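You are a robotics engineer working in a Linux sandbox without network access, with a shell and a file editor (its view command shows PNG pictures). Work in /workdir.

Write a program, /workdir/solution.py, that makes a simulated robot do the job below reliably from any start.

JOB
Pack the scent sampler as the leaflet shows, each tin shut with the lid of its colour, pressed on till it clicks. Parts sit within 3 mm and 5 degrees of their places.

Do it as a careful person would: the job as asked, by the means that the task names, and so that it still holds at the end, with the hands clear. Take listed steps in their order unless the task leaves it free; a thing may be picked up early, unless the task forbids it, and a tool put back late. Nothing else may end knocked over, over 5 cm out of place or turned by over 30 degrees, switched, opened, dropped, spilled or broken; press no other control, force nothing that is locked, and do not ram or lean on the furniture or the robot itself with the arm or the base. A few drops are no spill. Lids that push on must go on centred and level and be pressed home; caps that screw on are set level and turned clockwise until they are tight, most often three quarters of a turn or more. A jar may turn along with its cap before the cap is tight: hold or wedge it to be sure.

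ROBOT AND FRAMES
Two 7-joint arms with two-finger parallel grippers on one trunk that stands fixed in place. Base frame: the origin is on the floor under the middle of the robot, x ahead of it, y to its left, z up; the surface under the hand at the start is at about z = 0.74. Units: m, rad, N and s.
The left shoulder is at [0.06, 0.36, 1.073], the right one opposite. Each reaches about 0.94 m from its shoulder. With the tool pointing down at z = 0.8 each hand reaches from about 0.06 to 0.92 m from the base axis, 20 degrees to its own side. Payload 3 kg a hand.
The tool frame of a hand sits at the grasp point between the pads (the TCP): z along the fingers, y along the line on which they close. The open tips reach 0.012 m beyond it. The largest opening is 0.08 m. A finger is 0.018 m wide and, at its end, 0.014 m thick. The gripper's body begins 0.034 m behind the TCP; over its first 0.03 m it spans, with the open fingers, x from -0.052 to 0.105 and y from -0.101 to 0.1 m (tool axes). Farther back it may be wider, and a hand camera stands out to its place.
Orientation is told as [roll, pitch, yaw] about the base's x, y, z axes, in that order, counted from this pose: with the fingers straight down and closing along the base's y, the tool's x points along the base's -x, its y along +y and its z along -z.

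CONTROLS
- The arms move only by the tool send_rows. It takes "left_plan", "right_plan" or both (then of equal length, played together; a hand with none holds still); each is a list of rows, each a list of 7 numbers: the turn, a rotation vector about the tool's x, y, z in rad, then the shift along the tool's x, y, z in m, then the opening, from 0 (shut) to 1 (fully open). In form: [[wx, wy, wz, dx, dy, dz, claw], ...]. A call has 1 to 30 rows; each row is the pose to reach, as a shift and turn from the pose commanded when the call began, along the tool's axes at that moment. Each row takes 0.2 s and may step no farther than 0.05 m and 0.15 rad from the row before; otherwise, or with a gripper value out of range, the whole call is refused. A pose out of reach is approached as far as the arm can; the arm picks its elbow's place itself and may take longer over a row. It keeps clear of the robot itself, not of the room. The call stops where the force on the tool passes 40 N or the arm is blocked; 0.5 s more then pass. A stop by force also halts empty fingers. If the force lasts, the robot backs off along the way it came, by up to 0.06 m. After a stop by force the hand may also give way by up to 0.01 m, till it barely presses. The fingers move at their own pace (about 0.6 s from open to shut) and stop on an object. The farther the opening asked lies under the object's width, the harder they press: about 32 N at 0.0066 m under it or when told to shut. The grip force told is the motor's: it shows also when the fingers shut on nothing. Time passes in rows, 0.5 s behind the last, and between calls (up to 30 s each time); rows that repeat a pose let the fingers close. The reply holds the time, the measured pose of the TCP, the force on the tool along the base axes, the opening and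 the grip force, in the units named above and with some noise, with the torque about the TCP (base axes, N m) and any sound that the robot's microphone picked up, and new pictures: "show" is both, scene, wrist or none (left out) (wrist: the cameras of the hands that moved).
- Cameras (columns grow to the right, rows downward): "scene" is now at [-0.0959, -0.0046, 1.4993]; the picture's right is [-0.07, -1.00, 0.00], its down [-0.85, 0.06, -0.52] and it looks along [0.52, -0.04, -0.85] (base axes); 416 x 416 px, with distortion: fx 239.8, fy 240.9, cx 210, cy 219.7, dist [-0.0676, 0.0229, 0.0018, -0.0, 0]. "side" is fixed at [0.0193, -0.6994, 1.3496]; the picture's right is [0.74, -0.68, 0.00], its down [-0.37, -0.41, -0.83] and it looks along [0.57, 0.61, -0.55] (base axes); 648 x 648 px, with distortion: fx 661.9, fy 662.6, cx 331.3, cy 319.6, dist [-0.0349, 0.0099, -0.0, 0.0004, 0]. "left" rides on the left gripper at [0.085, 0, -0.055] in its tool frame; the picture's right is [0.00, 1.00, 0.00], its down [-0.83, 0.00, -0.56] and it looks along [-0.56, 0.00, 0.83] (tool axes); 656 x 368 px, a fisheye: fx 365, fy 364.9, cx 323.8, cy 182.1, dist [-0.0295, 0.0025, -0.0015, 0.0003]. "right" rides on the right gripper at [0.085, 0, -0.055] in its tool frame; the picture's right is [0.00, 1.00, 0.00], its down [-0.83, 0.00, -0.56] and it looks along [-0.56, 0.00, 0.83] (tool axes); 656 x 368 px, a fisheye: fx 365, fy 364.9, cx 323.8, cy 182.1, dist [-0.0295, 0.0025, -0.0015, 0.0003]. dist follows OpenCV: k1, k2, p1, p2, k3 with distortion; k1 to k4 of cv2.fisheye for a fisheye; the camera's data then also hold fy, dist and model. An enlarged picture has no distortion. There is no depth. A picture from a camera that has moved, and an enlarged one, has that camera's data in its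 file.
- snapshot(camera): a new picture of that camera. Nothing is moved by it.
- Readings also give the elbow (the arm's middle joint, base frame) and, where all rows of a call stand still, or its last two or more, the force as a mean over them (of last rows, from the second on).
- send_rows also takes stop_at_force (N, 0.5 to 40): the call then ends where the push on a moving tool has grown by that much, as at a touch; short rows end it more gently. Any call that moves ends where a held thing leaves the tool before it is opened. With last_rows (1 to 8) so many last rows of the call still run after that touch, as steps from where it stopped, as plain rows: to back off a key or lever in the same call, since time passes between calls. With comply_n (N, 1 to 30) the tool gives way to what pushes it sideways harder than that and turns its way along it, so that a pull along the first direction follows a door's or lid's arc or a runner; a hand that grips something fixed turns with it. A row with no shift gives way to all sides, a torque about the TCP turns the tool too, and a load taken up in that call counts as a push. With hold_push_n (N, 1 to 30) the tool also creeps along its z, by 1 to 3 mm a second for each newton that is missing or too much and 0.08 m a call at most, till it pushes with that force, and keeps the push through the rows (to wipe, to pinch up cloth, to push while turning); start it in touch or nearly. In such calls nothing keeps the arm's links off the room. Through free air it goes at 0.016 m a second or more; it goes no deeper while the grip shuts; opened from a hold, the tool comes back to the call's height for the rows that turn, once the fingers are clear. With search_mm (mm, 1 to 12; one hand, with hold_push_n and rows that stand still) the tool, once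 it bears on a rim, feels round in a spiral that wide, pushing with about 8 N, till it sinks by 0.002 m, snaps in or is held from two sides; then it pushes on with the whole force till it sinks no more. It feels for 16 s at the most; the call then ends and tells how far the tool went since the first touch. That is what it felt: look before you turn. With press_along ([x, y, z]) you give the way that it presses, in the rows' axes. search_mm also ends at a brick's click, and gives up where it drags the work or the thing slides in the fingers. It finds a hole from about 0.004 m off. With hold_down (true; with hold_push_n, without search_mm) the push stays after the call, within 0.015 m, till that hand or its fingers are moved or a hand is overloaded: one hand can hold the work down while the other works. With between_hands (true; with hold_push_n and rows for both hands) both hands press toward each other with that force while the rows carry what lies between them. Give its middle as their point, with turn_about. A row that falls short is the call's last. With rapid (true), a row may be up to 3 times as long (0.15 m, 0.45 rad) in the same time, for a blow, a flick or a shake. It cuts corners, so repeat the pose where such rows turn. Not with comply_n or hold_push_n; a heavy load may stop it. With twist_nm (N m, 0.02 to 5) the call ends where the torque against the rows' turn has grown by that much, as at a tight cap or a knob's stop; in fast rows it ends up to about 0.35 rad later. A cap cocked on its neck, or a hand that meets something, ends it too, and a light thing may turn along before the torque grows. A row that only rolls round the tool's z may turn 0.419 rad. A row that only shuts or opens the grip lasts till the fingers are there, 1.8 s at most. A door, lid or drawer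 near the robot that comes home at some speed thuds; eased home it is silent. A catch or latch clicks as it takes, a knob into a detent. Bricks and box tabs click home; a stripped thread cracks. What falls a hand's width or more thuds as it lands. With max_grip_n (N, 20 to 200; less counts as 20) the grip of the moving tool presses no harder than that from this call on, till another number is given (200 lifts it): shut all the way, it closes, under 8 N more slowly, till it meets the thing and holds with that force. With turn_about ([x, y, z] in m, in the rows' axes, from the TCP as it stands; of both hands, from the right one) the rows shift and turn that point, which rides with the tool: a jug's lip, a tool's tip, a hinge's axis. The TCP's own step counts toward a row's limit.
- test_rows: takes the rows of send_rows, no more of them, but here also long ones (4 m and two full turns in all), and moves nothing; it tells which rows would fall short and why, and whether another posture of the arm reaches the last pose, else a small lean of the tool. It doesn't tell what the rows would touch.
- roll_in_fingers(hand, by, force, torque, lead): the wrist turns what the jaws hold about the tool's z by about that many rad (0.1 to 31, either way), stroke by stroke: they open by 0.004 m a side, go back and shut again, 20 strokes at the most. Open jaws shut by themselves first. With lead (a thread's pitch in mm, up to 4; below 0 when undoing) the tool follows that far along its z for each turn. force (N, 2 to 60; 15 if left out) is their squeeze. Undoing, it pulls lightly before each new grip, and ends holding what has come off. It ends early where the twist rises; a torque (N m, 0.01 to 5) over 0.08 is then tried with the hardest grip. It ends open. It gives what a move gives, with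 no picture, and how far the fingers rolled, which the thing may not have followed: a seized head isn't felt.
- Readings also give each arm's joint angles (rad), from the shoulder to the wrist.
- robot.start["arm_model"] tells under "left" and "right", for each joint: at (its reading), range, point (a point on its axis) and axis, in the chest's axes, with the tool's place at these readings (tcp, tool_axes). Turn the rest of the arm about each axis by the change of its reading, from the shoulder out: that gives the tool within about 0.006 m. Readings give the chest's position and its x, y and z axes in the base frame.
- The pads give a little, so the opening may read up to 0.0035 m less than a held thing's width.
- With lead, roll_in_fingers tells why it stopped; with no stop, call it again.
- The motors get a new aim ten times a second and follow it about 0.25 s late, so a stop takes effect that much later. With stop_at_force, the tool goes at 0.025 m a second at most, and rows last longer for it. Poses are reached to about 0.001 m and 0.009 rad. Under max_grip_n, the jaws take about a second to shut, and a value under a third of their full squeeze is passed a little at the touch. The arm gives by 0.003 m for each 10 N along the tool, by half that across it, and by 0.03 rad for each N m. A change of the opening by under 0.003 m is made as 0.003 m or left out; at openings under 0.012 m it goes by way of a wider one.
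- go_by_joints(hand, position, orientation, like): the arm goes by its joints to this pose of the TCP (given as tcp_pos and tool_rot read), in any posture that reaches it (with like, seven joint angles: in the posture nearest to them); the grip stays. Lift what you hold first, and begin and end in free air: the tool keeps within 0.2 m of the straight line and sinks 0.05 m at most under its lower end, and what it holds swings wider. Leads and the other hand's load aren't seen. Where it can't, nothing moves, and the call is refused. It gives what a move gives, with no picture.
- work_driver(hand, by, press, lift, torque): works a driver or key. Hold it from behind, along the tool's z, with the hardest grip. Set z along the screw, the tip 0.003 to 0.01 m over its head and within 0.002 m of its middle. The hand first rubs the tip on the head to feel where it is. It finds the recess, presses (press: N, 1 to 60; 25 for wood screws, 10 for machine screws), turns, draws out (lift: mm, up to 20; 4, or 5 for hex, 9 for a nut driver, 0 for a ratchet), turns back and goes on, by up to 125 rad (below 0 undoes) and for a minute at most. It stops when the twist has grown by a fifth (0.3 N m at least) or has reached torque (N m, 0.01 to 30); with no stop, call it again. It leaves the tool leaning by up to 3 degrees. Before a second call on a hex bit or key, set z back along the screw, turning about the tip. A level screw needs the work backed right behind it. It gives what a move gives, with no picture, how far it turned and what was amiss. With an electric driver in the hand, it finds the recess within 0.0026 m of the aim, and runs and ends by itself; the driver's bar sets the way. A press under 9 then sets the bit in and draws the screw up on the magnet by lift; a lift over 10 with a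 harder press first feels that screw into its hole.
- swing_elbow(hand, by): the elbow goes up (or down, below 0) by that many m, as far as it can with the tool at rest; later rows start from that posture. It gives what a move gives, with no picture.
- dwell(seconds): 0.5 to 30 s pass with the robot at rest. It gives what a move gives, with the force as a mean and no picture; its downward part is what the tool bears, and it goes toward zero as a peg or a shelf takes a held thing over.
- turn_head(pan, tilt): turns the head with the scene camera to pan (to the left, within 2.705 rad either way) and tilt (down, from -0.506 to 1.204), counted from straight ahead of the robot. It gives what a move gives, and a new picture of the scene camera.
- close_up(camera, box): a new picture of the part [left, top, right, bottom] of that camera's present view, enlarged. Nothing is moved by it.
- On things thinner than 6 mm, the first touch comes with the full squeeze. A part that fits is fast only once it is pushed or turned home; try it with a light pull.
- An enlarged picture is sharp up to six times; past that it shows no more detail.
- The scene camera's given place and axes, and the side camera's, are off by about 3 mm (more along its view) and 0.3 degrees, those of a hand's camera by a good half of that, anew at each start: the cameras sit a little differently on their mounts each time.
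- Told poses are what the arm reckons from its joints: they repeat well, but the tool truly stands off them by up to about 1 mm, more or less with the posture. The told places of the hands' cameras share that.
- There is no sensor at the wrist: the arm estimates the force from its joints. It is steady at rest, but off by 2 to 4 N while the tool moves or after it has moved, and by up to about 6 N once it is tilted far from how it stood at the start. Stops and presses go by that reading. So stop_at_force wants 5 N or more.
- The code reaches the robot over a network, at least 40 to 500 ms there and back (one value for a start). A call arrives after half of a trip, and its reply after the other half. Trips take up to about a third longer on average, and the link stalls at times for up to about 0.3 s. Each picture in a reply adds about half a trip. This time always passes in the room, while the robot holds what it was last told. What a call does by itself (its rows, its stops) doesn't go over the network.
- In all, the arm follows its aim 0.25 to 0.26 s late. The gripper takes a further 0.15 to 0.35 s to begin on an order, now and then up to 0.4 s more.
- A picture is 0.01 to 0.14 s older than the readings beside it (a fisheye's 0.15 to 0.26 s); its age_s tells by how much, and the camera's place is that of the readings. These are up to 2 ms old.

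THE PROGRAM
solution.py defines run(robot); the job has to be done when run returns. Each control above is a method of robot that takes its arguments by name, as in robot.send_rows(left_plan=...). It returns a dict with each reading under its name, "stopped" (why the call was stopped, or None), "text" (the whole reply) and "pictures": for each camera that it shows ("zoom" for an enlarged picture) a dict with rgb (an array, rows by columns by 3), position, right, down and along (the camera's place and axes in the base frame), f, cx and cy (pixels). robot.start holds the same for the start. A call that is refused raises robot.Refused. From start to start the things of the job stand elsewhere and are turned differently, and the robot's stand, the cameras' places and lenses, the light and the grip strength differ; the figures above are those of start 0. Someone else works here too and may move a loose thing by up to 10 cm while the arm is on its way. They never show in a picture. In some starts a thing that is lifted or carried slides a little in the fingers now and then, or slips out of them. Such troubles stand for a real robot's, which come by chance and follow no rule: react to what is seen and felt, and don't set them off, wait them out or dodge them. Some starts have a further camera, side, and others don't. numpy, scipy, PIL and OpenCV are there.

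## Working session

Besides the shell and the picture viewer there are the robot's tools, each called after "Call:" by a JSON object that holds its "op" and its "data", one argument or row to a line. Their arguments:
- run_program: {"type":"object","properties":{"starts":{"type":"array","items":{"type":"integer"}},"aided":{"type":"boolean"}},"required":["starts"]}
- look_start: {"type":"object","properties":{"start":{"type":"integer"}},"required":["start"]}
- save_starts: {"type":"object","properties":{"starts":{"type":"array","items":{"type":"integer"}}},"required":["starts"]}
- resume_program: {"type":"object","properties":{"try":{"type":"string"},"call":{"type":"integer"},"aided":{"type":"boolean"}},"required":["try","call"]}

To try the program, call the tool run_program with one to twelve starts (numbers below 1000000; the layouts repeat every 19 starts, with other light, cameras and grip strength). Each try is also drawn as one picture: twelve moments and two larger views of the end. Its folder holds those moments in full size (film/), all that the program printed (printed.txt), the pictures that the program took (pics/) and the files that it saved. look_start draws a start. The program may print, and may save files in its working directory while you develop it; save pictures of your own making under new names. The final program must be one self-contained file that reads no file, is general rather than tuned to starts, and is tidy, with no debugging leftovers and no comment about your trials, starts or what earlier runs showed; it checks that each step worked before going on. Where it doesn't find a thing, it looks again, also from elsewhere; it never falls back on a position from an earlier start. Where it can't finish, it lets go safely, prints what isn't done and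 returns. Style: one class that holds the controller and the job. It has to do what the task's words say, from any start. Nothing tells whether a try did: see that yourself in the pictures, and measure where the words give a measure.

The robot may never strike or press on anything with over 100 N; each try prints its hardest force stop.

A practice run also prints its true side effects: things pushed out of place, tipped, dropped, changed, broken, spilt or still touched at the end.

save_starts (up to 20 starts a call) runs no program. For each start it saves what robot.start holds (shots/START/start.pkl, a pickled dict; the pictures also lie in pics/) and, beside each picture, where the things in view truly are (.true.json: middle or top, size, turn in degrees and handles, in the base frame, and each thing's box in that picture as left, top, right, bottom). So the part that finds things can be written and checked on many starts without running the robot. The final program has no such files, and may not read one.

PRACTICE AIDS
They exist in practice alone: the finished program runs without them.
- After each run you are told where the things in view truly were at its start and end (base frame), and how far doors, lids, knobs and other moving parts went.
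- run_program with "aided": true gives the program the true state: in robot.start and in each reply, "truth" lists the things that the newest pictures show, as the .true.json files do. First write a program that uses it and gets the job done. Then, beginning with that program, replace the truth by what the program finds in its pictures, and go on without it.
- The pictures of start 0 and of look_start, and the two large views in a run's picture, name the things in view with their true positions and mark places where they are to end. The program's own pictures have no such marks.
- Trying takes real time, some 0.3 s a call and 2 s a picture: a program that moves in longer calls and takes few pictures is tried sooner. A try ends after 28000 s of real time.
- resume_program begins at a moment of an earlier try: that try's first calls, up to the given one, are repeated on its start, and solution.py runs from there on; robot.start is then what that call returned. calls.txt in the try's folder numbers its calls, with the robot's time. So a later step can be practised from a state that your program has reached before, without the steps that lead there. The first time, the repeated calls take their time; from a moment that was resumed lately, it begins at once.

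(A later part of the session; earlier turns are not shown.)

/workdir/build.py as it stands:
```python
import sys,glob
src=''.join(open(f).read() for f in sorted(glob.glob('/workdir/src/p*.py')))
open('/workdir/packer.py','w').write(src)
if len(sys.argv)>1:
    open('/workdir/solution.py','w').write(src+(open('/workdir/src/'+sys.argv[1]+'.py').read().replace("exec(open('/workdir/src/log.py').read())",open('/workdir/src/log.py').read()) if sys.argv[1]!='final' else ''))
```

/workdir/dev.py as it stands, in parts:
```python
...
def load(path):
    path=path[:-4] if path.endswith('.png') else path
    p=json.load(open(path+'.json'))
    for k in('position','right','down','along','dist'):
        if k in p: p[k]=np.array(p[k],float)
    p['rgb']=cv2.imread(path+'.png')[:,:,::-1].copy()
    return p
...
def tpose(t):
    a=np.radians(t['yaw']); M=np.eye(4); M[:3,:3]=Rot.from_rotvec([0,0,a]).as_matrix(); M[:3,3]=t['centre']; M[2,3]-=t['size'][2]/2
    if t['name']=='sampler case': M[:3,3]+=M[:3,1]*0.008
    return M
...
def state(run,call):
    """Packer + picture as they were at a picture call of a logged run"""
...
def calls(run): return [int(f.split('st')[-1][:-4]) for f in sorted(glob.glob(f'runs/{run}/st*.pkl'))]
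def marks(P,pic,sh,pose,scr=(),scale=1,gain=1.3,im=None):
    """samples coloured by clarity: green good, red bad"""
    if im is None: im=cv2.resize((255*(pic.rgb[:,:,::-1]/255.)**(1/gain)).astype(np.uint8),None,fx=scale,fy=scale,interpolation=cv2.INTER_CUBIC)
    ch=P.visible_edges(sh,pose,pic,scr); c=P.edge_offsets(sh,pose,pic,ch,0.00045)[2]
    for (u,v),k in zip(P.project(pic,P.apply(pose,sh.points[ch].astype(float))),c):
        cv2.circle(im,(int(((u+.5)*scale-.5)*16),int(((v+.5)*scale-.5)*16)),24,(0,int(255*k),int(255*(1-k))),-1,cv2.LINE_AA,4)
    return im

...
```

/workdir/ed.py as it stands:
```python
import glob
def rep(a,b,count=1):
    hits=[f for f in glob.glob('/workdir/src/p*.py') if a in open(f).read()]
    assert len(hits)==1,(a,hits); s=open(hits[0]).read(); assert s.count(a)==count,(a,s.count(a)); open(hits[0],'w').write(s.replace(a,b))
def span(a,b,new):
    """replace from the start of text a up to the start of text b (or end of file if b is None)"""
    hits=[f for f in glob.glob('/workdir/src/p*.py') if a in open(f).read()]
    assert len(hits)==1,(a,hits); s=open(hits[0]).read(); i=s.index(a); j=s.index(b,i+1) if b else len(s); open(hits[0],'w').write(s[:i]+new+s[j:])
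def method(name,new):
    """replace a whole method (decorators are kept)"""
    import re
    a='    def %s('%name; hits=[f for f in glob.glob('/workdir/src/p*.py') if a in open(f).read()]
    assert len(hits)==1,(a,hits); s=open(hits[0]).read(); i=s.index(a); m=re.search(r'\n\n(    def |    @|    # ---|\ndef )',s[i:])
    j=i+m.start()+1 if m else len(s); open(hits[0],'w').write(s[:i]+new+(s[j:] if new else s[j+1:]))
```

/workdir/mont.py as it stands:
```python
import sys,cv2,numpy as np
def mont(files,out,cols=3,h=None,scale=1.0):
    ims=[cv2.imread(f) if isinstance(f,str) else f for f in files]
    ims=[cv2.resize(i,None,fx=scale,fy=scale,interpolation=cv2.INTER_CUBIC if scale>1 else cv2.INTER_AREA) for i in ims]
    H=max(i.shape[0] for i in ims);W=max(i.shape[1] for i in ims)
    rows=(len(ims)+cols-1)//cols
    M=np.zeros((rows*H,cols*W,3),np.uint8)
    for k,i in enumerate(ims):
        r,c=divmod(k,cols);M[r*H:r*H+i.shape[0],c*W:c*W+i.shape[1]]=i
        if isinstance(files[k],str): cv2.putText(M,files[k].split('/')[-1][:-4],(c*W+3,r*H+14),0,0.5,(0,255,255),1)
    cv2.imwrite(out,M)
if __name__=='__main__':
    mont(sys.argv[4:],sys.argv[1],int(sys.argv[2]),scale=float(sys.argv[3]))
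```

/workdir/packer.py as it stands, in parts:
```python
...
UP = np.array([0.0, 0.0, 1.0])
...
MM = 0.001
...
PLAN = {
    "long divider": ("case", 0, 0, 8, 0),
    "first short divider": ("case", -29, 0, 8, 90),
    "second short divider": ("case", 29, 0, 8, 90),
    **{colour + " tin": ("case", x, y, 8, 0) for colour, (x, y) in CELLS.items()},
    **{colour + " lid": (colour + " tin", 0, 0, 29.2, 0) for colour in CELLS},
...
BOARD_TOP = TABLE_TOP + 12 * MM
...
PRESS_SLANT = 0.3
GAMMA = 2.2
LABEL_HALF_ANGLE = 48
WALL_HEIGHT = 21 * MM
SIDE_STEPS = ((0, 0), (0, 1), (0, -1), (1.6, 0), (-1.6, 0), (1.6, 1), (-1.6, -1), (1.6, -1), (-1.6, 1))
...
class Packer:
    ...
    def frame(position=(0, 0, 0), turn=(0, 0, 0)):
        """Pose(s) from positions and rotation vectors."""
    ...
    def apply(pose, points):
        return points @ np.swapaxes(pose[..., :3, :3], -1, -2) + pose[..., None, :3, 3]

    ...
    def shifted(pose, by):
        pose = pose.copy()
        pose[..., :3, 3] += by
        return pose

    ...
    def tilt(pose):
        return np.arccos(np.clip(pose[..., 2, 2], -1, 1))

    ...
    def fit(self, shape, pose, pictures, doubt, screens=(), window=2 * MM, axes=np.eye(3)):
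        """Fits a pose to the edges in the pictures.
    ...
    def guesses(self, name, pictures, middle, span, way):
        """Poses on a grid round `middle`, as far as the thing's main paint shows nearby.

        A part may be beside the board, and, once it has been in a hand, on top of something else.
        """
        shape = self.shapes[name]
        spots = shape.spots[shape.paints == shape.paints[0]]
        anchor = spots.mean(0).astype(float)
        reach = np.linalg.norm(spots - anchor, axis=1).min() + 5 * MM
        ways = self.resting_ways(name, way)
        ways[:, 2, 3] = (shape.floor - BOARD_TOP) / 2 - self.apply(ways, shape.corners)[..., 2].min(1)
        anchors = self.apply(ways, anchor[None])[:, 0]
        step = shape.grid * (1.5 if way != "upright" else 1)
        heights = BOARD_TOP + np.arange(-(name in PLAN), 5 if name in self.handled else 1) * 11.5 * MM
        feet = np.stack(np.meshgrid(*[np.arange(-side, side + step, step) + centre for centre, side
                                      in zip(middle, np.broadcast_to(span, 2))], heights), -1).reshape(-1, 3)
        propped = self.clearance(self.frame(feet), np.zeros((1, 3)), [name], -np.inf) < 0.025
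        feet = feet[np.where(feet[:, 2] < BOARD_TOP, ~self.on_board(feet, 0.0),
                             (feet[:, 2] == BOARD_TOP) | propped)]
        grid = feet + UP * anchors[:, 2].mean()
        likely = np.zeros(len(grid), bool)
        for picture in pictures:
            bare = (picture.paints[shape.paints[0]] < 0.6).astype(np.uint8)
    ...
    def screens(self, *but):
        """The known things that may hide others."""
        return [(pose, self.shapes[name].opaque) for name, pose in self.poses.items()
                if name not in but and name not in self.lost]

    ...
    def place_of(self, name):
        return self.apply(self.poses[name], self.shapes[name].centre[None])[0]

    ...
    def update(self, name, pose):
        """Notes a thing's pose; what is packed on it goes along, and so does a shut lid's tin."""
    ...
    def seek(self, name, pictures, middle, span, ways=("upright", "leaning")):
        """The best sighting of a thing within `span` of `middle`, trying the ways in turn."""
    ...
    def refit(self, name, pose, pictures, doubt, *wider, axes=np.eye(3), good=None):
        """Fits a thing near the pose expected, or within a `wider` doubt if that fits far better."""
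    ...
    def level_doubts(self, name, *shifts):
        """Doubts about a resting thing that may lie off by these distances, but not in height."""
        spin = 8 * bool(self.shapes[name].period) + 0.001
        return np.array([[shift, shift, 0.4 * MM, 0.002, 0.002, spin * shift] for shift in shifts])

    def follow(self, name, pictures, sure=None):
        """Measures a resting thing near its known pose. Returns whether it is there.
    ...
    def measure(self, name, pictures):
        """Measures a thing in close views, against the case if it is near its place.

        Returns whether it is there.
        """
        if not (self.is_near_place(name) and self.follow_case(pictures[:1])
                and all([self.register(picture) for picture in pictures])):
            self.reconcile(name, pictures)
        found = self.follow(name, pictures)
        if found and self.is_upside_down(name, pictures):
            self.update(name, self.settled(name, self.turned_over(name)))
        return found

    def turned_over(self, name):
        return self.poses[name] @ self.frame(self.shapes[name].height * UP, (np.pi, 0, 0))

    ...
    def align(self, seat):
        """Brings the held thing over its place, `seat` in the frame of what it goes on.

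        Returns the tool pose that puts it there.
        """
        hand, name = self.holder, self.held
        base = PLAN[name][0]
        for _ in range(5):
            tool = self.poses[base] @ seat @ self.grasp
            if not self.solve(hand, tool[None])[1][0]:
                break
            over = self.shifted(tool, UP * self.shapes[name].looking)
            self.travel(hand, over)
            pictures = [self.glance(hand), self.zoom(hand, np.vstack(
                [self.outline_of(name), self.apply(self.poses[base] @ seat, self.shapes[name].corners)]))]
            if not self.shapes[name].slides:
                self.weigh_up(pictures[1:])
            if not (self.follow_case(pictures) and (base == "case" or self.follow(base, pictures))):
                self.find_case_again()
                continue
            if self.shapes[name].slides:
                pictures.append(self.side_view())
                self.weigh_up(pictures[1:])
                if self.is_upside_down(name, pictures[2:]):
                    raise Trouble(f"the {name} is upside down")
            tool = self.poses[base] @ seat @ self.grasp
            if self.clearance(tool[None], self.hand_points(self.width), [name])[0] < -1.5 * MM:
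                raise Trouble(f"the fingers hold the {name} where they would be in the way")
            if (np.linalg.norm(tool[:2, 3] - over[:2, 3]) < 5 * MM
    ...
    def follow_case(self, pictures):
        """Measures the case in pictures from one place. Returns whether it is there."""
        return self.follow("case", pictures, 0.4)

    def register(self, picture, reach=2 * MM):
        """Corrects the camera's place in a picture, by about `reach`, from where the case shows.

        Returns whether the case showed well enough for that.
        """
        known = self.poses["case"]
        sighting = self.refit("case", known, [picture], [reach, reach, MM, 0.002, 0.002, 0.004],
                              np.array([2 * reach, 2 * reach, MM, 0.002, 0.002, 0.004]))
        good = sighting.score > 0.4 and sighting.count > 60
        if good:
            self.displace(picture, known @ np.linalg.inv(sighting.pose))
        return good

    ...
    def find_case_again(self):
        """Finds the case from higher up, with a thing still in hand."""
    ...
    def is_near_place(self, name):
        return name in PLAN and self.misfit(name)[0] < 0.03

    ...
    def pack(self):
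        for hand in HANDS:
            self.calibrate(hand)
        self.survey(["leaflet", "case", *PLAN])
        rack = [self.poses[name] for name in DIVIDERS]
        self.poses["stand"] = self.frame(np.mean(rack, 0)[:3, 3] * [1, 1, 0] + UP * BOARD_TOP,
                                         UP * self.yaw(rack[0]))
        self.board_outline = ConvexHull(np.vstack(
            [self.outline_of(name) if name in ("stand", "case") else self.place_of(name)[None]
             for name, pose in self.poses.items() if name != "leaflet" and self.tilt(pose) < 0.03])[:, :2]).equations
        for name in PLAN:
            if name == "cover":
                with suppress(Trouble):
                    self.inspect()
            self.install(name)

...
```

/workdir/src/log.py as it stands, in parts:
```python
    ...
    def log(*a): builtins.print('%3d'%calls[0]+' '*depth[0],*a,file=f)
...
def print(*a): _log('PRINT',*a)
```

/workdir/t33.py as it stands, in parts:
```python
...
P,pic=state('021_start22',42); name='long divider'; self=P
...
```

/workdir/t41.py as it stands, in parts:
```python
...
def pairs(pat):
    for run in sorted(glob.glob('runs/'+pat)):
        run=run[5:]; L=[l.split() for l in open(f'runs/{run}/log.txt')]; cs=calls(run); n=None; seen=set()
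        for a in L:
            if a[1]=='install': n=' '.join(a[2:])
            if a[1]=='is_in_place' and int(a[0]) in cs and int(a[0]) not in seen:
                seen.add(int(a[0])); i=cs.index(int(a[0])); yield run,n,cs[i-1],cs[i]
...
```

View /workdir/v/a.png

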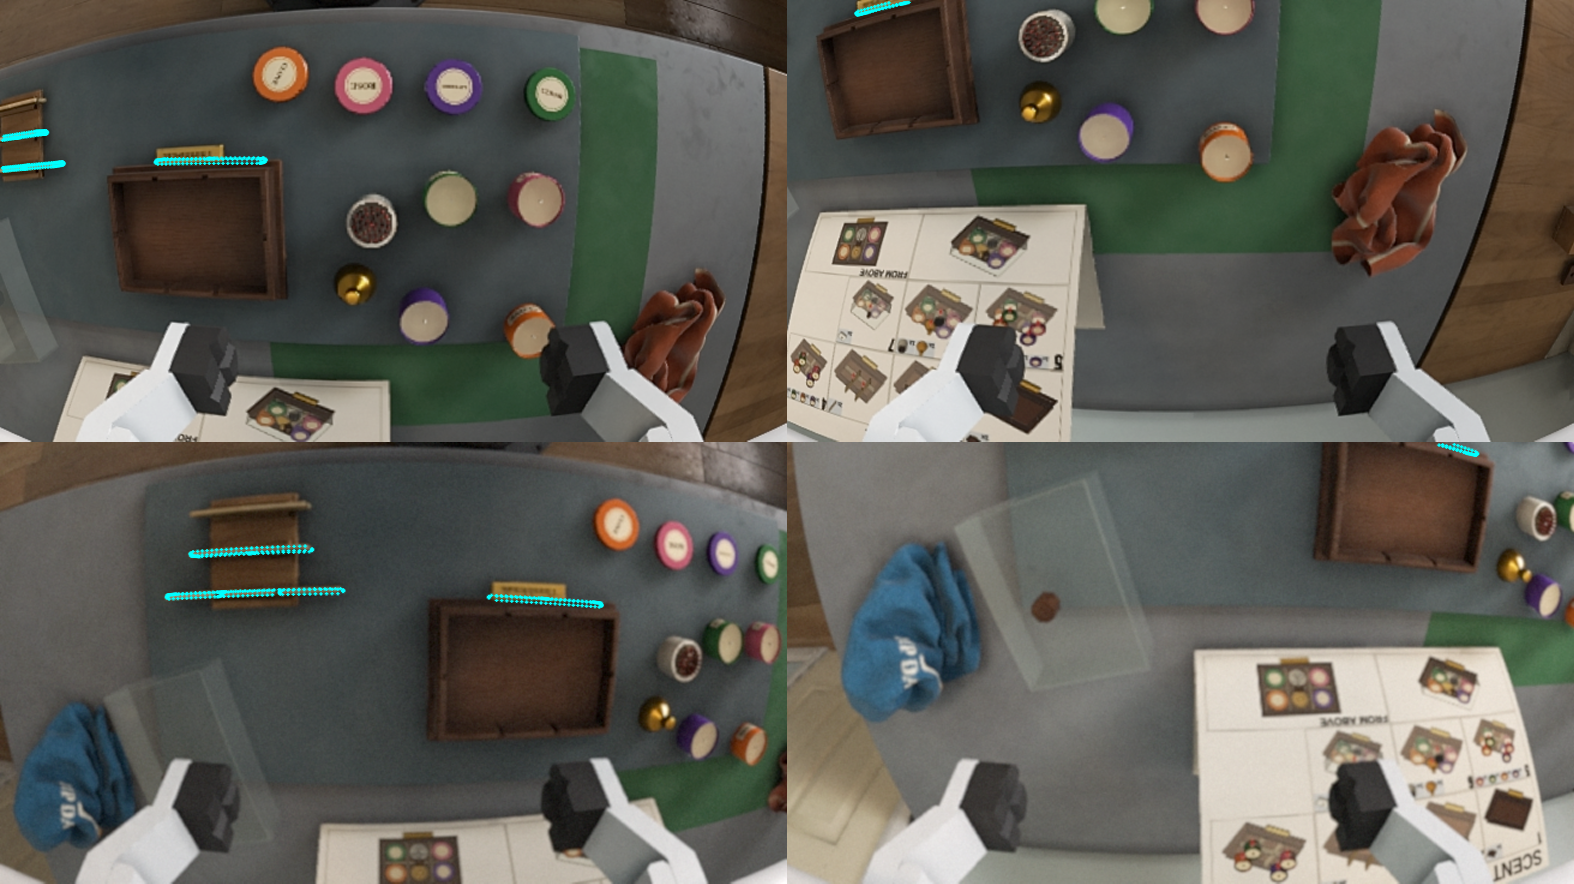

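```bash
cd /workdir && cat > e31.py <<'E'
from ed import *
rep('''        A part may be beside the board, and, once it has been in a hand, on top of something else.
''','''        A part that leans or has gone astray may be beside the board, and one that has been in a
        hand may be on top of something else.
''')
rep('''        heights = BOARD_TOP + np.arange(-(name in PLAN), 5 if name in self.handled else 1) * 11.5 * MM
''','''        beside = name in PLAN and (name in self.poses or way == "leaning")
        heights = BOARD_TOP + np.arange(-beside, 5 if name in self.handled else 1) * 11.5 * MM
''')
rep('''        self.poses["stand"] = self.frame(np.mean(rack, 0)[:3, 3] * [1, 1, 0] + UP * BOARD_TOP,''','''        self.poses["stand"] = self.frame(np.median(rack, 0)[:3, 3] * [1, 1, 0] + UP * BOARD_TOP,''')
E
python e31.py && python build.py && export OMP_NUM_THREADS=1 OPENBLAS_NUM_THREADS=1 && (python t41.py 0 '024*' '025*' > /tmp/a.txt 2>&1 & python t41.py 1 '024*' '025*' > /tmp/b.txt 2>&1; wait; cat /tmp/a.txt /tmp/b.txt)
```

```text
024_start46 snuffer bell 451 454 True [-0.9  0.4  0.8] t112/113 [array([ 0. ,  0.2, -0.7]), array([ 0.9,  0.1, -0.4])]
divider 20 mean [-0.1  0.1  0. ] rms [0.5 0.5 0. ]
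tin 24 mean [-0.   0.1 -0. ] rms [0.5 0.4 0. ]
lid 48 mean [ 0.1  0.1 -0.1] rms [0.5 0.5 0.8]
bell 13 mean [-0.1 -0.   0.1] rms [0.4 0.4 0.2]
cover 5 mean [-0.2  0.4  0.5] rms [0.3 0.4 0.5]
pot 5 mean [0.2 0.  0. ] rms [0.5 0.3 0. ]
416.0468854904175
025_start54 green lid 343 346 True [ -6.4 -58.5   1.7] t1/0 [array([ 0.2, -0.6, -0.9]), array([0.3, 4.1, 0.3])]
025_start55 snuffer bell 485 488 True [-0.8 -0.6  0.4] t2/0 [array([ 0.1,  0.1, -1. ]), array([ 0.2,  0.4, -1.1])]
divider 17 mean [-0.2 -0.2  0. ] rms [0.5 0.5 0. ]
tin 22 mean [ 0.1  0.2 -0. ] rms [0.4 0.5 0. ]
lid 50 mean [-0.1 -1.  -0.9] rms [1.  8.3 1.3]
pot 6 mean [-0.   0.1  0. ] rms [0.5 0.2 0. ]
bell 13 mean [ 0. -0.  0.] rms [0.5 0.4 0.1]
cover 6 mean [-0.1 -0.1  0.5] rms [0.4 0.4 0.5]
409.71391797065735
```

```bash
cd /workdir && awk '$1>=330 && $1<=365' runs/025_start54/log.txt | cut -c1-170; python sm.py 025_start54 025_start51
```

```text
331  close_on gap 52.3
336  refit green lid e0.88 p0.96 n54 [ 591.  -191.5  862.1] y-4.0 t0.2 |err [ 0.  -0.5  0.1] y-15 t0
336  refit case e0.60 p0.56 n125 [623.1 -77.4 767.4] y-94.3 t0.2 |err [ 5.1 58.6  0.4] y-0 t0
336  refit green tin e0.78 p0.75 n148 [ 592.8 -193.5  778.2] y-94.0 t0.3 |err [-0.2 -0.5  0.2] y-1 t0
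338  set_down short by 0.9 off [-0.2 -0.1] turn [0.2 0.2 0.2]
346  refit case e0.71 p0.39 n43 [617.6 -75.9 767. ] y-94.7 t0.0 |err [-0.4 60.1  0. ] y-1 t0
346  refit case e0.70 p0.54 n42 [617.6 -75.8 767. ] y-94.8 t0.0 |err [-0.4 60.2  0. ] y-1 t0
346  refit case e0.51 p0.72 n92 [621.6 -84.  767.7] y-94.4 t0.1 |err [ 3.6 52.   0.7] y-0 t0
346  refit green lid e0.82 p0.98 n66 [ 593.4 -194.4  795.3] y-3.8 t0.0 |err [ 0.4 -1.4 -0.7] y-15 t0
346  refit green lid e0.89 p0.98 n66 [ 587.1 -186.3  795.2] y-3.8 t0.0 |err [-5.9  6.7 -0.8] y-15 t0
346  refit green lid e0.57 p0.80 n132 [ 592.4 -192.9  795.2] y-3.8 t0.0 |err [-0.6  0.1 -0.8] y-15 t0
346  measure green lid True
346  is_in_place False [6.1 0.  5.1]
346  route right final=True cost 0.4 pick [ 592.4 -192.9  803.9] lean 0 yaw -4 drop [ 586.5 -191.8  803.9] lean 0 yaw -4 room 5.9 6.6
351  refit green lid e0.92 p0.87 n63 [ 592.6 -192.5  795.6] y-3.8 t0.0 |err [-0.4  0.5 -0.4] y-15 t0
353  close_on gap 51.9
357  refit green lid e0.89 p0.87 n52 [ 585.9 -192.   864.7] y-4.3 t0.1 |err [-0.1  1.  -0.3] y-15 t0
357  refit case e0.47 p0.75 n185 [ 618.4 -127.2  766.9] y-94.3 t0.1 |err [ 0.4  8.8 -0.1] y-0 t0
357  refit green tin e0.85 p0.95 n134 [ 592.2 -192.3  778.3] y-93.9 t0.4 |err [-0.8  0.7  0.3] y-1 t0
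360  refit green lid e0.76 p0.92 n52 [ 592.1 -193.6  864.3] y-3.8 t0.1 |err [ 0.1  0.4 -0.7] y-15 t0
360  refit case e0.70 p0.92 n208 [ 617.9 -136.1  766.8] y-94.0 t0.2 |err [-0.1 -0.1 -0.2] y-0 t0
360  refit green tin e0.86 p0.95 n146 [ 592.4 -192.4  778.4] y-93.7 t0.4 |err [-0.6  0.6  0.4] y-1 t0
362  set_down short by 0.2 off [0.7 0.1] turn [-0.1 -0.   0.4]
025_start54 | 11 lod R -0 | 42 fid R 0 | 76 sed R 19 19 22 0 | 122 put R -0 | 147 ort L 1 | 178 grt R -0 | 208 pit L -0 | 236 pul L 1 snap | 275 orl R 1 snap | 316 grl L 1 NOT[6.1 0. 5.1] R 0 snap | 382 pil R 2 snap | 420 map R -1 | 446 snb R 0 | 479 coc R 0 work t 1263 cpu 191
025_start51 | 11 lod R 20 17 18 15 14 16 [56 the long divider does not go into its place] 3 R 3 | 99 fid R-stage -3 L -0 | 156 sed R 26 3 3 [199 the second short divider does not go into its place] 3 R 1 | 247 put R 2 | 278 ort look_round@287 L>-stage -0 R-stage 0 R-stage -0 R-stage -0 R-stage 0 R-stage -0 R-stage -0 R-stage 0 R-stage -0 R-stage 1 R-stage 0 R-stage 0 R-stage 0 R-stage 0 !!782 'the orange tin could not be put in its place') [782 Stopped: the orange tin could not be put in its place. Not d] work t 2089 cpu 326
```

```bash
cd /workdir && awk '$1>=296 && $1<=336' runs/025_start54/log.txt | cut -c1-170; cat t42.py
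```

```text
296  set_down short by 1.3 off [ 0.2 -0.3] turn [ 0.3 -0.4 -0.3]
304  refit case e0.82 p0.80 n69 [ 618.5 -135.5  767.5] y-94.3 t0.4 |err [0.5 0.5 0.5] y-0 t0
304  refit case e0.83 p0.80 n69 [ 618.4 -135.5  767.9] y-94.3 t0.1 |err [0.4 0.5 0.9] y-0 t0
304  refit case e0.79 p0.67 n70 [ 618.3 -136.   767.1] y-94.4 t0.0 |err [0.3 0.  0.1] y-0 t0
304  refit orange lid e0.95 p0.98 n132 [ 651.6 -196.7  795.3] y-4.1 t0.0 |err [-0.4  0.3 -0.7] y91 t0
304  measure orange lid True
304  is_in_place True [1.2 0.  0. ]
304  press orange lid
307   call  [ 650.9 -195.9  811.8] F[-0.3  1.9 19.3] ['heard: snap']
316  refit case e0.83 p0.80 n69 [ 618.5 -135.1  767.2] y-94.3 t0.2 |err [0.5 0.9 0.2] y-0 t0
316  refit case e0.85 p0.80 n68 [ 618.4 -135.1  767.6] y-94.4 t0.1 |err [0.4 0.9 0.6] y-0 t0
316  refit case e0.78 p0.67 n64 [ 618.4 -136.   767.1] y-94.4 t0.1 |err [ 0.4 -0.   0.1] y-0 t0
316  refit orange lid e0.95 p0.98 n132 [ 651.2 -196.3  794.3] y-4.2 t0.0 |err [-0.8  0.7  0.3] y91 t0
316  measure orange lid True
316  is_in_place True [ 0.5  0.  13.1]
316 install green lid
323  refit green lid e0.94 p0.87 n66 [395.1 249.1 757.4] y1.9 t0.0 |err [-0.9  1.1  0.4] y-15 t0
323  refit green lid e0.93 p0.98 n66 [394.6 248.7 757.4] y1.9 t0.0 |err [-1.4  0.7  0.4] y-15 t0
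323  refit green lid e0.96 p0.94 n132 [394.8 248.9 757.4] y1.9 t0.0 |err [-1.2  0.9  0.4] y-15 t0
323  measure green lid True
323  route left final=True cost 1.1 pick [394.8 248.9 766.5] lean 0 yaw -28 drop [ 592.6 -191.1  803.7] lean 0 yaw -34 room 2.5 6.6
329  refit green lid e0.92 p0.92 n63 [396.3 248.3 758. ] y1.9 t0.0 |err [0.3 0.3 1. ] y-15 t0
331  close_on gap 52.3
336  refit green lid e0.88 p0.96 n54 [ 591.  -191.5  862.1] y-4.0 t0.2 |err [ 0.  -0.5  0.1] y-15 t0
336  refit case e0.60 p0.56 n125 [623.1 -77.4 767.4] y-94.3 t0.2 |err [ 5.1 58.6  0.4] y-0 t0
336  refit green tin e0.78 p0.75 n148 [ 592.8 -193.5  778.2] y-94.0 t0.3 |err [-0.2 -0.5  0.2] y-1 t0
from dev import *
import sys
np.set_printoptions(precision=1,suppress=True); ims=[]
for a in sys.argv[1:]:
    run,c=a.split(':'); P,p=state(run,int(c)); sh=P.shapes['case']; k=P.poses['case']; res={}
    for dx in range(-6,7,3):
        for dy in range(-9,7,3):
            f=P.fit(sh,P.shifted(k,[dx*1e-3,dy*1e-3,0]),[p],[.004,.004,.001,.002,.002,.004],P.screens('case'))
            res[tuple(np.round((f.pose-k)[:3,3]*1000).tolist())]=f
    top=sorted(res.items(),key=lambda kv:-kv[1].edges)[:7]
    print(run,p.position,p.axes[:,2],{h:(e[:3,3]*1000,np.degrees(Rot.from_matrix(e[:3,:3]).as_rotvec())) for h,e in P.camera_errors.items()},'\n',[(a,round(float(f.edges),2),f.count) for a,f in top])
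    for a,f in top[:1]: ims.append(marks(P,p,sh,f.pose,P.screens('case')))
mont(ims,'v/a.png',2)
```

```bash
cd /workdir && cat > t44.py <<'E'
from dev import *
import sys
np.set_printoptions(precision=1,suppress=True); ims=[]
for a in sys.argv[1:]:
    run,c1,c2=a.split(':'); _,p1=state(run,int(c1)); P,p2=state(run,int(c2)); ps=[p1,p2]; sh=P.shapes['case']; k=P.poses['case']
    T=tpose(P.T['sampler case'][0])
    for d in ([0,0,0],[.005,.058,0],[-.005,-.058,0],[.02,0,0],[0,.02,0],[.058,0,0]):
        r=P.refit('case',P.shifted(k,d),ps,*P.level_doubts('case',.002,.007)); print(d,'%.2f e%.2f p%.2f n%d'%(r.score,r.edges,r.paint,r.count),(r.pose-T)[:3,3]*1000)
        if not any(d): ims+=[marks(P,p,sh,r.pose,P.screens('case')) for p in ps]
mont(ims,'v/a.png',2)
E
ls runs/025_start54/st33*; python t44.py 025_start54:335:336
```

```text
runs/025_start54/st335.pkl
runs/025_start54/st336.pkl
[0, 0, 0] 0.62 e0.65 p0.84 n324 [-0.6 -0.9  1. ]
[0.005, 0.058, 0] 0.55 e0.63 p0.78 n325 [-0.  -1.   0.1]
[-0.005, -0.058, 0] 0.44 e0.46 p0.52 n371 [ -4.2 -58.8  -0.1]
[0.02, 0, 0] 0.54 e0.62 p0.78 n326 [ 0.  -1.  -0.1]
[0, 0.02, 0] 0.57 e0.65 p0.78 n324 [-0.3 -0.9  0.6]
[0.058, 0, 0] 0.57 e0.65 p0.78 n326 [ 0.2 -1.1  0.2]
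```

View /workdir/v/a.png

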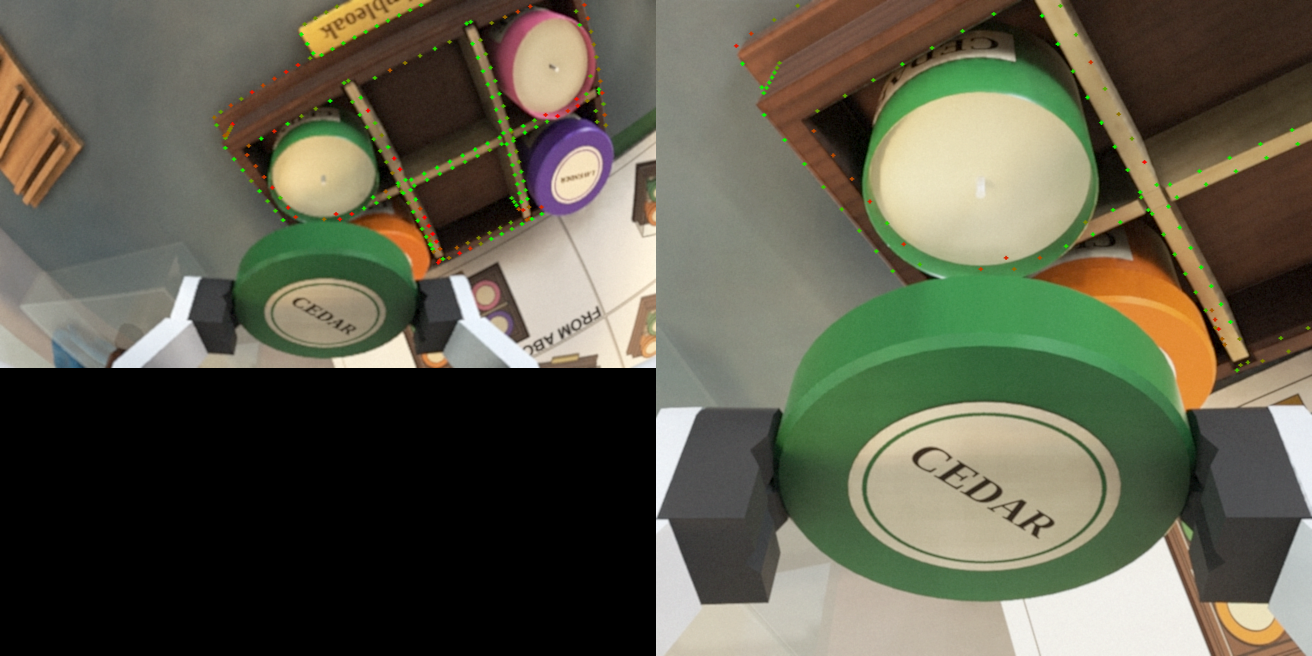

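```bash
cd /workdir && cat > t45.py <<'E'
"""scores of the case in align views; true lock and after displacing the belief"""
from dev import *
import sys,pickle
np.set_printoptions(precision=1,suppress=True); rng=np.random.default_rng(int(sys.argv[1]))
items=[]
for pat in sys.argv[2:]:
  for run in sorted(glob.glob('runs/'+pat)):
    run=run[5:]; cs=calls(run)
    for a,b in zip(cs,cs[1:]):
        s=pickle.load(open(f'runs/{run}/st%03d.pkl'%a,'rb'))
        if b==a+1 and s['held'] and 'zoom' not in s['pic']: items.append((run,a,b,s['held']))
for run,a,b,n in items[int(sys.argv[1])::2]:
    _,p1=state(run,a); P,p2=state(run,b); ps=[p1,p2]; k=P.poses['case']; T=tpose(P.T['sampler case'][0])
    r=P.refit('case',k,ps,*P.level_doubts('case',.002,.007)); s='%s %d %s true %.2f err %.1f'%(run,b,n,r.score,np.linalg.norm((r.pose-T)[:2,3])*1000)
    ang=rng.random()*6.28; d=rng.uniform(.03,.1)*np.array([np.cos(ang),np.sin(ang),0]); P.update('case',P.shifted(k,d))
    r=P.refit('case',P.poses['case'],ps,*P.level_doubts('case',.002,.007)); print(s,'| moved %.2f err %.1f'%(r.score,np.linalg.norm((r.pose-T)[:2,3])*1000),flush=True)
E
export OMP_NUM_THREADS=1 OPENBLAS_NUM_THREADS=1; (python t45.py 0 '024*' '025*' > /tmp/a.txt 2>&1 & python t45.py 1 '024*' '025*' > /tmp/b.txt 2>&1; wait); cat /tmp/a.txt /tmp/b.txt | python -c "
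import sys,numpy as np
L=[l for l in sys.stdin if 'true' in l]
v=np.array([[float(w) for w in (l.split('true')[1].split()[0],l.split('true')[1].split()[2],l.split('moved')[1].split()[0],l.split('moved')[1].split()[2])] for l in L])
print(len(v),'true pct',np.percentile(v[:,0],[0,2,5,10,25,50,75]),'err',np.percentile(v[:,1],[50,90,98,100]))
f=v[:,3]>6; print('false',f.sum(),np.percentile(v[f,2],[25,50,75,90,95,100]))
for l,x in zip(L,v):
    if x[0]<0.5 or x[1]>3.5 or x[3]>6 and x[2]>0.42: print(l.strip())
"
```

```text
187 true pct [0.43 0.57 0.65 0.67 0.69 0.73 0.75] err [ 0.9  2.1  2.7 57.9]
false 154 [0.2525 0.315  0.41   0.457  0.5    0.55  ]
024_start46 25 long divider true 0.69 err 1.9 | moved 0.51 err 57.8
024_start46 299 orange lid true 0.73 err 0.3 | moved 0.44 err 57.5
024_start47 126 long divider true 0.70 err 2.4 | moved 0.55 err 60.1
024_start47 527 pink lid true 0.73 err 1.5 | moved 0.47 err 15.2
024_start48 166 first short divider true 0.77 err 1.5 | moved 0.43 err 55.0
024_start48 220 second short divider true 0.76 err 1.3 | moved 0.46 err 54.9
024_start49 193 green tin true 0.79 err 0.4 | moved 0.46 err 8.2
024_start50 156 purple tin true 0.75 err 0.4 | moved 0.45 err 71.6
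024_start50 466 snuffer bell true 0.75 err 0.5 | moved 0.44 err 56.3
025_start52 26 long divider true 0.67 err 2.2 | moved 0.48 err 59.4
025_start53 148 purple tin true 0.75 err 2.2 | moved 0.45 err 67.4
025_start53 442 match pot true 0.75 err 2.7 | moved 0.43 err 60.3
025_start55 289 purple lid true 0.73 err 0.2 | moved 0.49 err 59.5
024_start46 209 green tin true 0.76 err 0.5 | moved 0.45 err 66.1
024_start47 65 long divider true 0.68 err 2.7 | moved 0.54 err 61.0
024_start47 413 purple lid true 0.74 err 1.0 | moved 0.53 err 48.7
024_start48 498 purple lid true 0.74 err 1.3 | moved 0.44 err 53.8
024_start49 28 long divider true 0.74 err 1.0 | moved 0.44 err 7.4
024_start49 163 orange tin true 0.74 err 0.4 | moved 0.43 err 54.0
024_start50 447 snuffer bell true 0.79 err 0.2 | moved 0.50 err 17.1
024_start57 25 long divider true 0.71 err 2.6 | moved 0.52 err 55.9
025_start51 48 long divider true 0.72 err 1.8 | moved 0.48 err 57.7
025_start53 34 long divider true 0.75 err 1.1 | moved 0.46 err 14.1
025_start53 177 orange tin true 0.75 err 2.0 | moved 0.43 err 56.9
025_start54 99 second short divider true 0.77 err 0.6 | moved 0.50 err 58.2
025_start54 357 green lid true 0.43 err 57.9 | moved 0.16 err 176.1
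025_start55 263 pink tin true 0.72 err 0.7 | moved 0.52 err 15.4
025_start56 26 long divider true 0.68 err 1.7 | moved 0.45 err 56.3
025_start56 285 orange lid true 0.74 err 1.0 | moved 0.52 err 57.9
```

```bash
cd /workdir && cat > e32.py <<'E'
from ed import *
rep('''        base = PLAN[name][0]
        for _ in range(5):
''','''        base, sure = PLAN[name][0], 0.56
        for _ in range(5):
''')
rep('''            if not (self.follow_case(pictures) and (base == "case" or self.follow(base, pictures))):
                self.find_case_again()
                continue
''','''            if not (self.follow("case", pictures, sure) and (base == "case" or self.follow(base, pictures))):
                self.find_case_again()
                sure = FAINT_CASE
                continue
''')
method('follow_case','')
rep('self.follow_case(pictures[:1])','self.follow("case", pictures[:1], FAINT_CASE)')
rep('good = sighting.score > 0.4 and','good = sighting.score > FAINT_CASE and')
rep('GAMMA = 2.2\n','GAMMA = 2.2\nFAINT_CASE = 0.4\n')
E
python e32.py && python build.py && awk '$1>=278 && $1<=345' runs/025_start51/log.txt | cut -c1-170; ls runs/025_start51/st2[89]* runs/025_start51/st3[0-4]*
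```

```text
278  refit case e0.80 p0.81 n140 [ 593.1 -176.5  767.4] y72.2 t0.1 |err [0.1 0.5 0.4] y0 t0
278  refit case e0.81 p0.81 n139 [ 592.9 -176.5  767.7] y72.2 t0.1 |err [-0.1  0.5  0.7] y0 t0
278  refit case e0.82 p0.80 n86 [ 592.7 -174.7  768.2] y72.2 t0.0 |err [-0.3  2.3  1.2] y0 t0
278  refit purple tin e0.88 p0.82 n143 [ 540.4 -221.   777.8] y72.2 t0.0 |err [ 0.4 -0.  -0.2] y0 t0
278  measure purple tin True
278  is_in_place True [0.7 0.  0.8]
278 install orange tin
281  seek orange tin s0.46 [776.9 181.1 770. ] y-1.2 t0.0 |err [-14.1  -4.9  12. ] y-88 t0
287  refit orange tin e0.23 p0.05 n72 [724.3 213.3 767.7] y-0.5 t30.9 |err [-66.7  27.3   9.7] y-88 t0
287  refit orange tin e0.30 p0.08 n70 [725.9 200.5 767.4] y-0.5 t31.0 |err [-65.1  14.5   9.4] y-88 t0
287  refit orange tin e0.28 p0.39 n137 [722.8 198.  767.4] y1.8 t29.7 |err [-68.2  12.    9.4] y-85 t0
287  refit orange tin e0.23 p0.39 n160 [714.9 213.  771.1] y2.7 t13.9 |err [-76.1  27.   13.1] y-84 t0
287  measure orange tin False
287  look_round orange tin
292   seek orange tin s0.50 [789.2 185.8 760.3] y-0.5 t170.6 |err [-1.8 -0.2  2.3] y-87 t0
299  refit orange tin e0.80 p0.42 n44 [789.6 186.8 760.8] y161.6 t170.6 |err [-1.4  0.8  2.8] y75 t0
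299  refit orange tin e0.57 p0.47 n39 [791.1 186.5 760. ] y161.6 t170.6 |err [0.1 0.5 2. ] y75 t0
299  refit orange tin e0.81 p0.46 n84 [791.5 186.1 759.7] y161.6 t178.8 |err [0.5 0.1 1.7] y75 t0
299  refit orange tin e0.80 p0.47 n84 [791.6 186.1 759.7] y161.6 t178.7 |err [0.6 0.1 1.7] y75 t0
299  measure orange tin True
299  route left> final=False cost -1.4 pick [791.1 186.2 779.2] lean 1 yaw -22 drop [630.  -25.  789.5] lean 0 yaw 30 room 7.9 20.7
302  refit orange tin e0.89 p0.47 n44 [791.3 186.2 759.1] y172.6 t178.7 |err [0.3 0.2 1.1] y86 t0
304  close_on gap 46.2
305  hand_over right
309   swing left [ 0.1  0.1  0.3  2.4  1.6  1.1 -1.2] [ 472.9   19.4 1006.6]
310   refit orange tin e0.83 p0.62 n32 [469.6  -0.1 999.3] y173.6 t107.2 |err [-0.4  0.9  0.3] y92 t73
311   swing right [-0.1  0.4  0.2  2.5  1.8  1.8 -0.1] [ 460.6 -104.8  967.6]
313   refit orange tin e0.69 p0.18 n75 [470.2   0.2 999.1] y173.0 t107.5 |err [0.2 1.2 0.1] y91 t73
315   refit orange tin e0.70 p0.19 n75 [470.1   0.4 999.1] y172.8 t107.9 |err [0.1 0.4 0.1] y91 t73
317   close_on gap 46.9
320   swing left [-0.4 -0.5 -0.2  2.6 -0.1  1.1 -0.5] [ 379.6  550.7 1059.9]
321  swing right [ 0.6  0.1  0.1  2.2 -0.   0.9  0.2] [ 470.4    0.5 1000.2]
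323  refit orange tin e0.75 p0.22 n78 [631.  -24.2 811.2] y-74.9 t5.1 |err [ 0.  -0.2  0.2] y-83 t177
325  set_down short by -0.3 off [0.2 0.1] turn [0.1 0.2 0. ]
333  refit orange tin e0.69 p0.20 n80 [630.5 -24.8 770. ] y-75.0 t0.0 |err [ 0.5  0.2 -0. ] y-83 t180
333  refit orange tin e0.70 p0.17 n80 [631.2 -24.  770. ] y-75.0 t0.0 |err [ 1.2  1.  -0. ] y-83 t180
333  refit orange tin e0.71 p0.19 n160 [630.8 -24.4 770. ] y-75.0 t0.0 |err [ 0.8  0.6 -0. ] y-83 t180
333  measure orange tin True
333  refit orange tin e0.69 p0.20 n80 [630.8 -24.4 770. ] y-75.0 t0.0 |err [ 0.8  0.6 -0. ] y-83 t180
333  refit orange tin e0.70 p0.17 n80 [630.8 -24.4 770. ] y-75.0 t0.0 |err [ 0.8  0.6 -0. ] y-83 t180
337  refit orange tin e0.69 p0.22 n80 [629.6 -23.9 770. ] y-75.0 t0.0 |err [-0.4  1.1 -0. ] y-83 t180
337  refit orange tin e0.69 p0.22 n80 [629.6 -23.9 770. ] y-75.0 t0.0 |err [-0.4  1.1 -0. ] y-83 t180
341  refit orange tin e0.67 p0.19 n80 [630.6 -23.1 770. ] y-75.0 t0.0 |err [ 0.6  1.9 -0. ] y-83 t180
341  refit orange tin e0.67 p0.19 n80 [630.7 -23.1 770. ] y-75.0 t0.0 |err [ 0.7  1.9 -0. ] y-83 t180
344  refit orange tin e0.62 p0.19 n80 [630.9 -25.7 770.1] y-75.0 t0.0 |err [ 0.9 -0.7  0.1] y-83 t180
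344  refit orange tin e0.62 p0.19 n80 [630.9 -25.8 770.1] y-75.0 t0.0 |err [ 0.9 -0.8  0.1] y-83 t180
runs/025_start51/st281.pkl
runs/025_start51/st282.pkl
runs/025_start51/st287.pkl
runs/025_start51/st289.pkl
runs/025_start51/st292.pkl
runs/025_start51/st295.pkl
runs/025_start51/st296.pkl
runs/025_start51/st299.pkl
runs/025_start51/st302.pkl
runs/025_start51/st310.pkl
runs/025_start51/st313.pkl
runs/025_start51/st315.pkl
runs/025_start51/st323.pkl
runs/025_start51/st329.pkl
runs/025_start51/st330.pkl
runs/025_start51/st333.pkl
runs/025_start51/st337.pkl
runs/025_start51/st341.pkl
runs/025_start51/st344.pkl
runs/025_start51/st347.pkl
```

```bash
cd /workdir && cat > t46.py <<'E'
from dev import *
import sys,packer
np.set_printoptions(precision=1,suppress=True); run='025_start51'; n='orange tin'
def show(P,pose,s): print(s,(P.apply(pose,P.shapes[n].centre[None])[0]-P.T[n][0]['centre'])*1000,'tilt %.0f/%d'%(np.degrees(P.tilt(pose)),P.T[n][0]['tilt']))
_,p1=state(run,289); P,p2=state(run,292); r=P.seek(n,[p1,p2],P.place_of(n)[:2],0.14,['upright','leaning','fallen']); show(P,r.pose,'seek %.2f'%r.score)
for a,b in ((296,299),(330,333)):
    _,p1=state(run,a); P,p2=state(run,b); ok=P.measure(n,[p1,p2]); show(P,P.poses[n],'measure %s'%ok)
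# how the upside-down check rates upright things in other runs
import pickle
for run in sorted(glob.glob('runs/025*'))+sorted(glob.glob('runs/024*')):
    run=run[5:]; cs=calls(run); out=[]
    for l in open(f'runs/{run}/log.txt'):
        w=l.split()
        if w[1]=='measure' and w[3] in('tin','lid') and w[4]=='True':
            c=int(w[0]); i=cs.index(c); n=w[2]+' '+w[3]; _,p1=state(run,cs[i-1]); P,p2=state(run,c); ps=[p1,p2]
            if n in P.packed or P.is_near_place(n) and i%3: continue
            P.is_upside_down=lambda *a:False; P.measure(n,ps)
            f=[P.fit(P.shapes[n],pose,ps,[.002]*3+[0.03]*3,P.screens(n)).score for pose in (P.poses[n],P.turned_over(n))]
            out.append('%s%d:%.0f/%.0f'%(w[3][0],P.T[n][0]['tilt'],f[0]*100,f[1]*100))
    print(run,' '.join(out),flush=True)
E
python t46.py
```

```text
seek 0.86 [-0.4 -0.7 -0. ] tilt 0/0
measure True [ 1.   0.1 -0. ] tilt 0/0
measure True [ 0.8  0.6 -0. ] tilt 180/180
025_start51 t0:96/78 t0:66/86 t180:29/95 t180:29/95 t180:29/95 t180:29/95 t180:29/95 t180:30/95 t180:30/95 t180:29/95 t180:29/95 t180:30/95 t180:29/95 t180:30/95 t180:30/95
025_start52 t0:96/77 t0:96/77 t0:88/53 t0:95/73 t0:96/82 l0:96/33 l0:97/34 l0:95/38 l0:97/39
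025_start53 t22:87/70 t0:96/78 t0:96/82 t0:95/82 t0:96/85 l0:95/43 l0:96/44 l0:93/37 l0:97/44 l0:94/42 l0:96/44 l0:91/29 l0:97/34 l0:91/36
025_start54 t0:95/77 t0:95/75 t0:94/76 t0:92/47 t0:96/82 t0:87/40 l0:95/33 l0:89/34 l0:97/39 l0:95/32 l0:96/44 l0:78/38 l0:97/34
025_start55 t20:94/86 t0:95/73 t22:75/54 t0:94/68 t0:96/78 t0:96/66 l0:96/39 l0:97/36 l0:96/44 l0:97/39
025_start56 t0:95/77 t0:96/82 t0:93/75 t0:95/81 l0:95/44 l0:97/34 l0:95/43 l0:91/41 l0:97/44 l0:89/29
024_start46 
024_start47 
024_start48 
024_start49 
024_start50 
024_start57 
```

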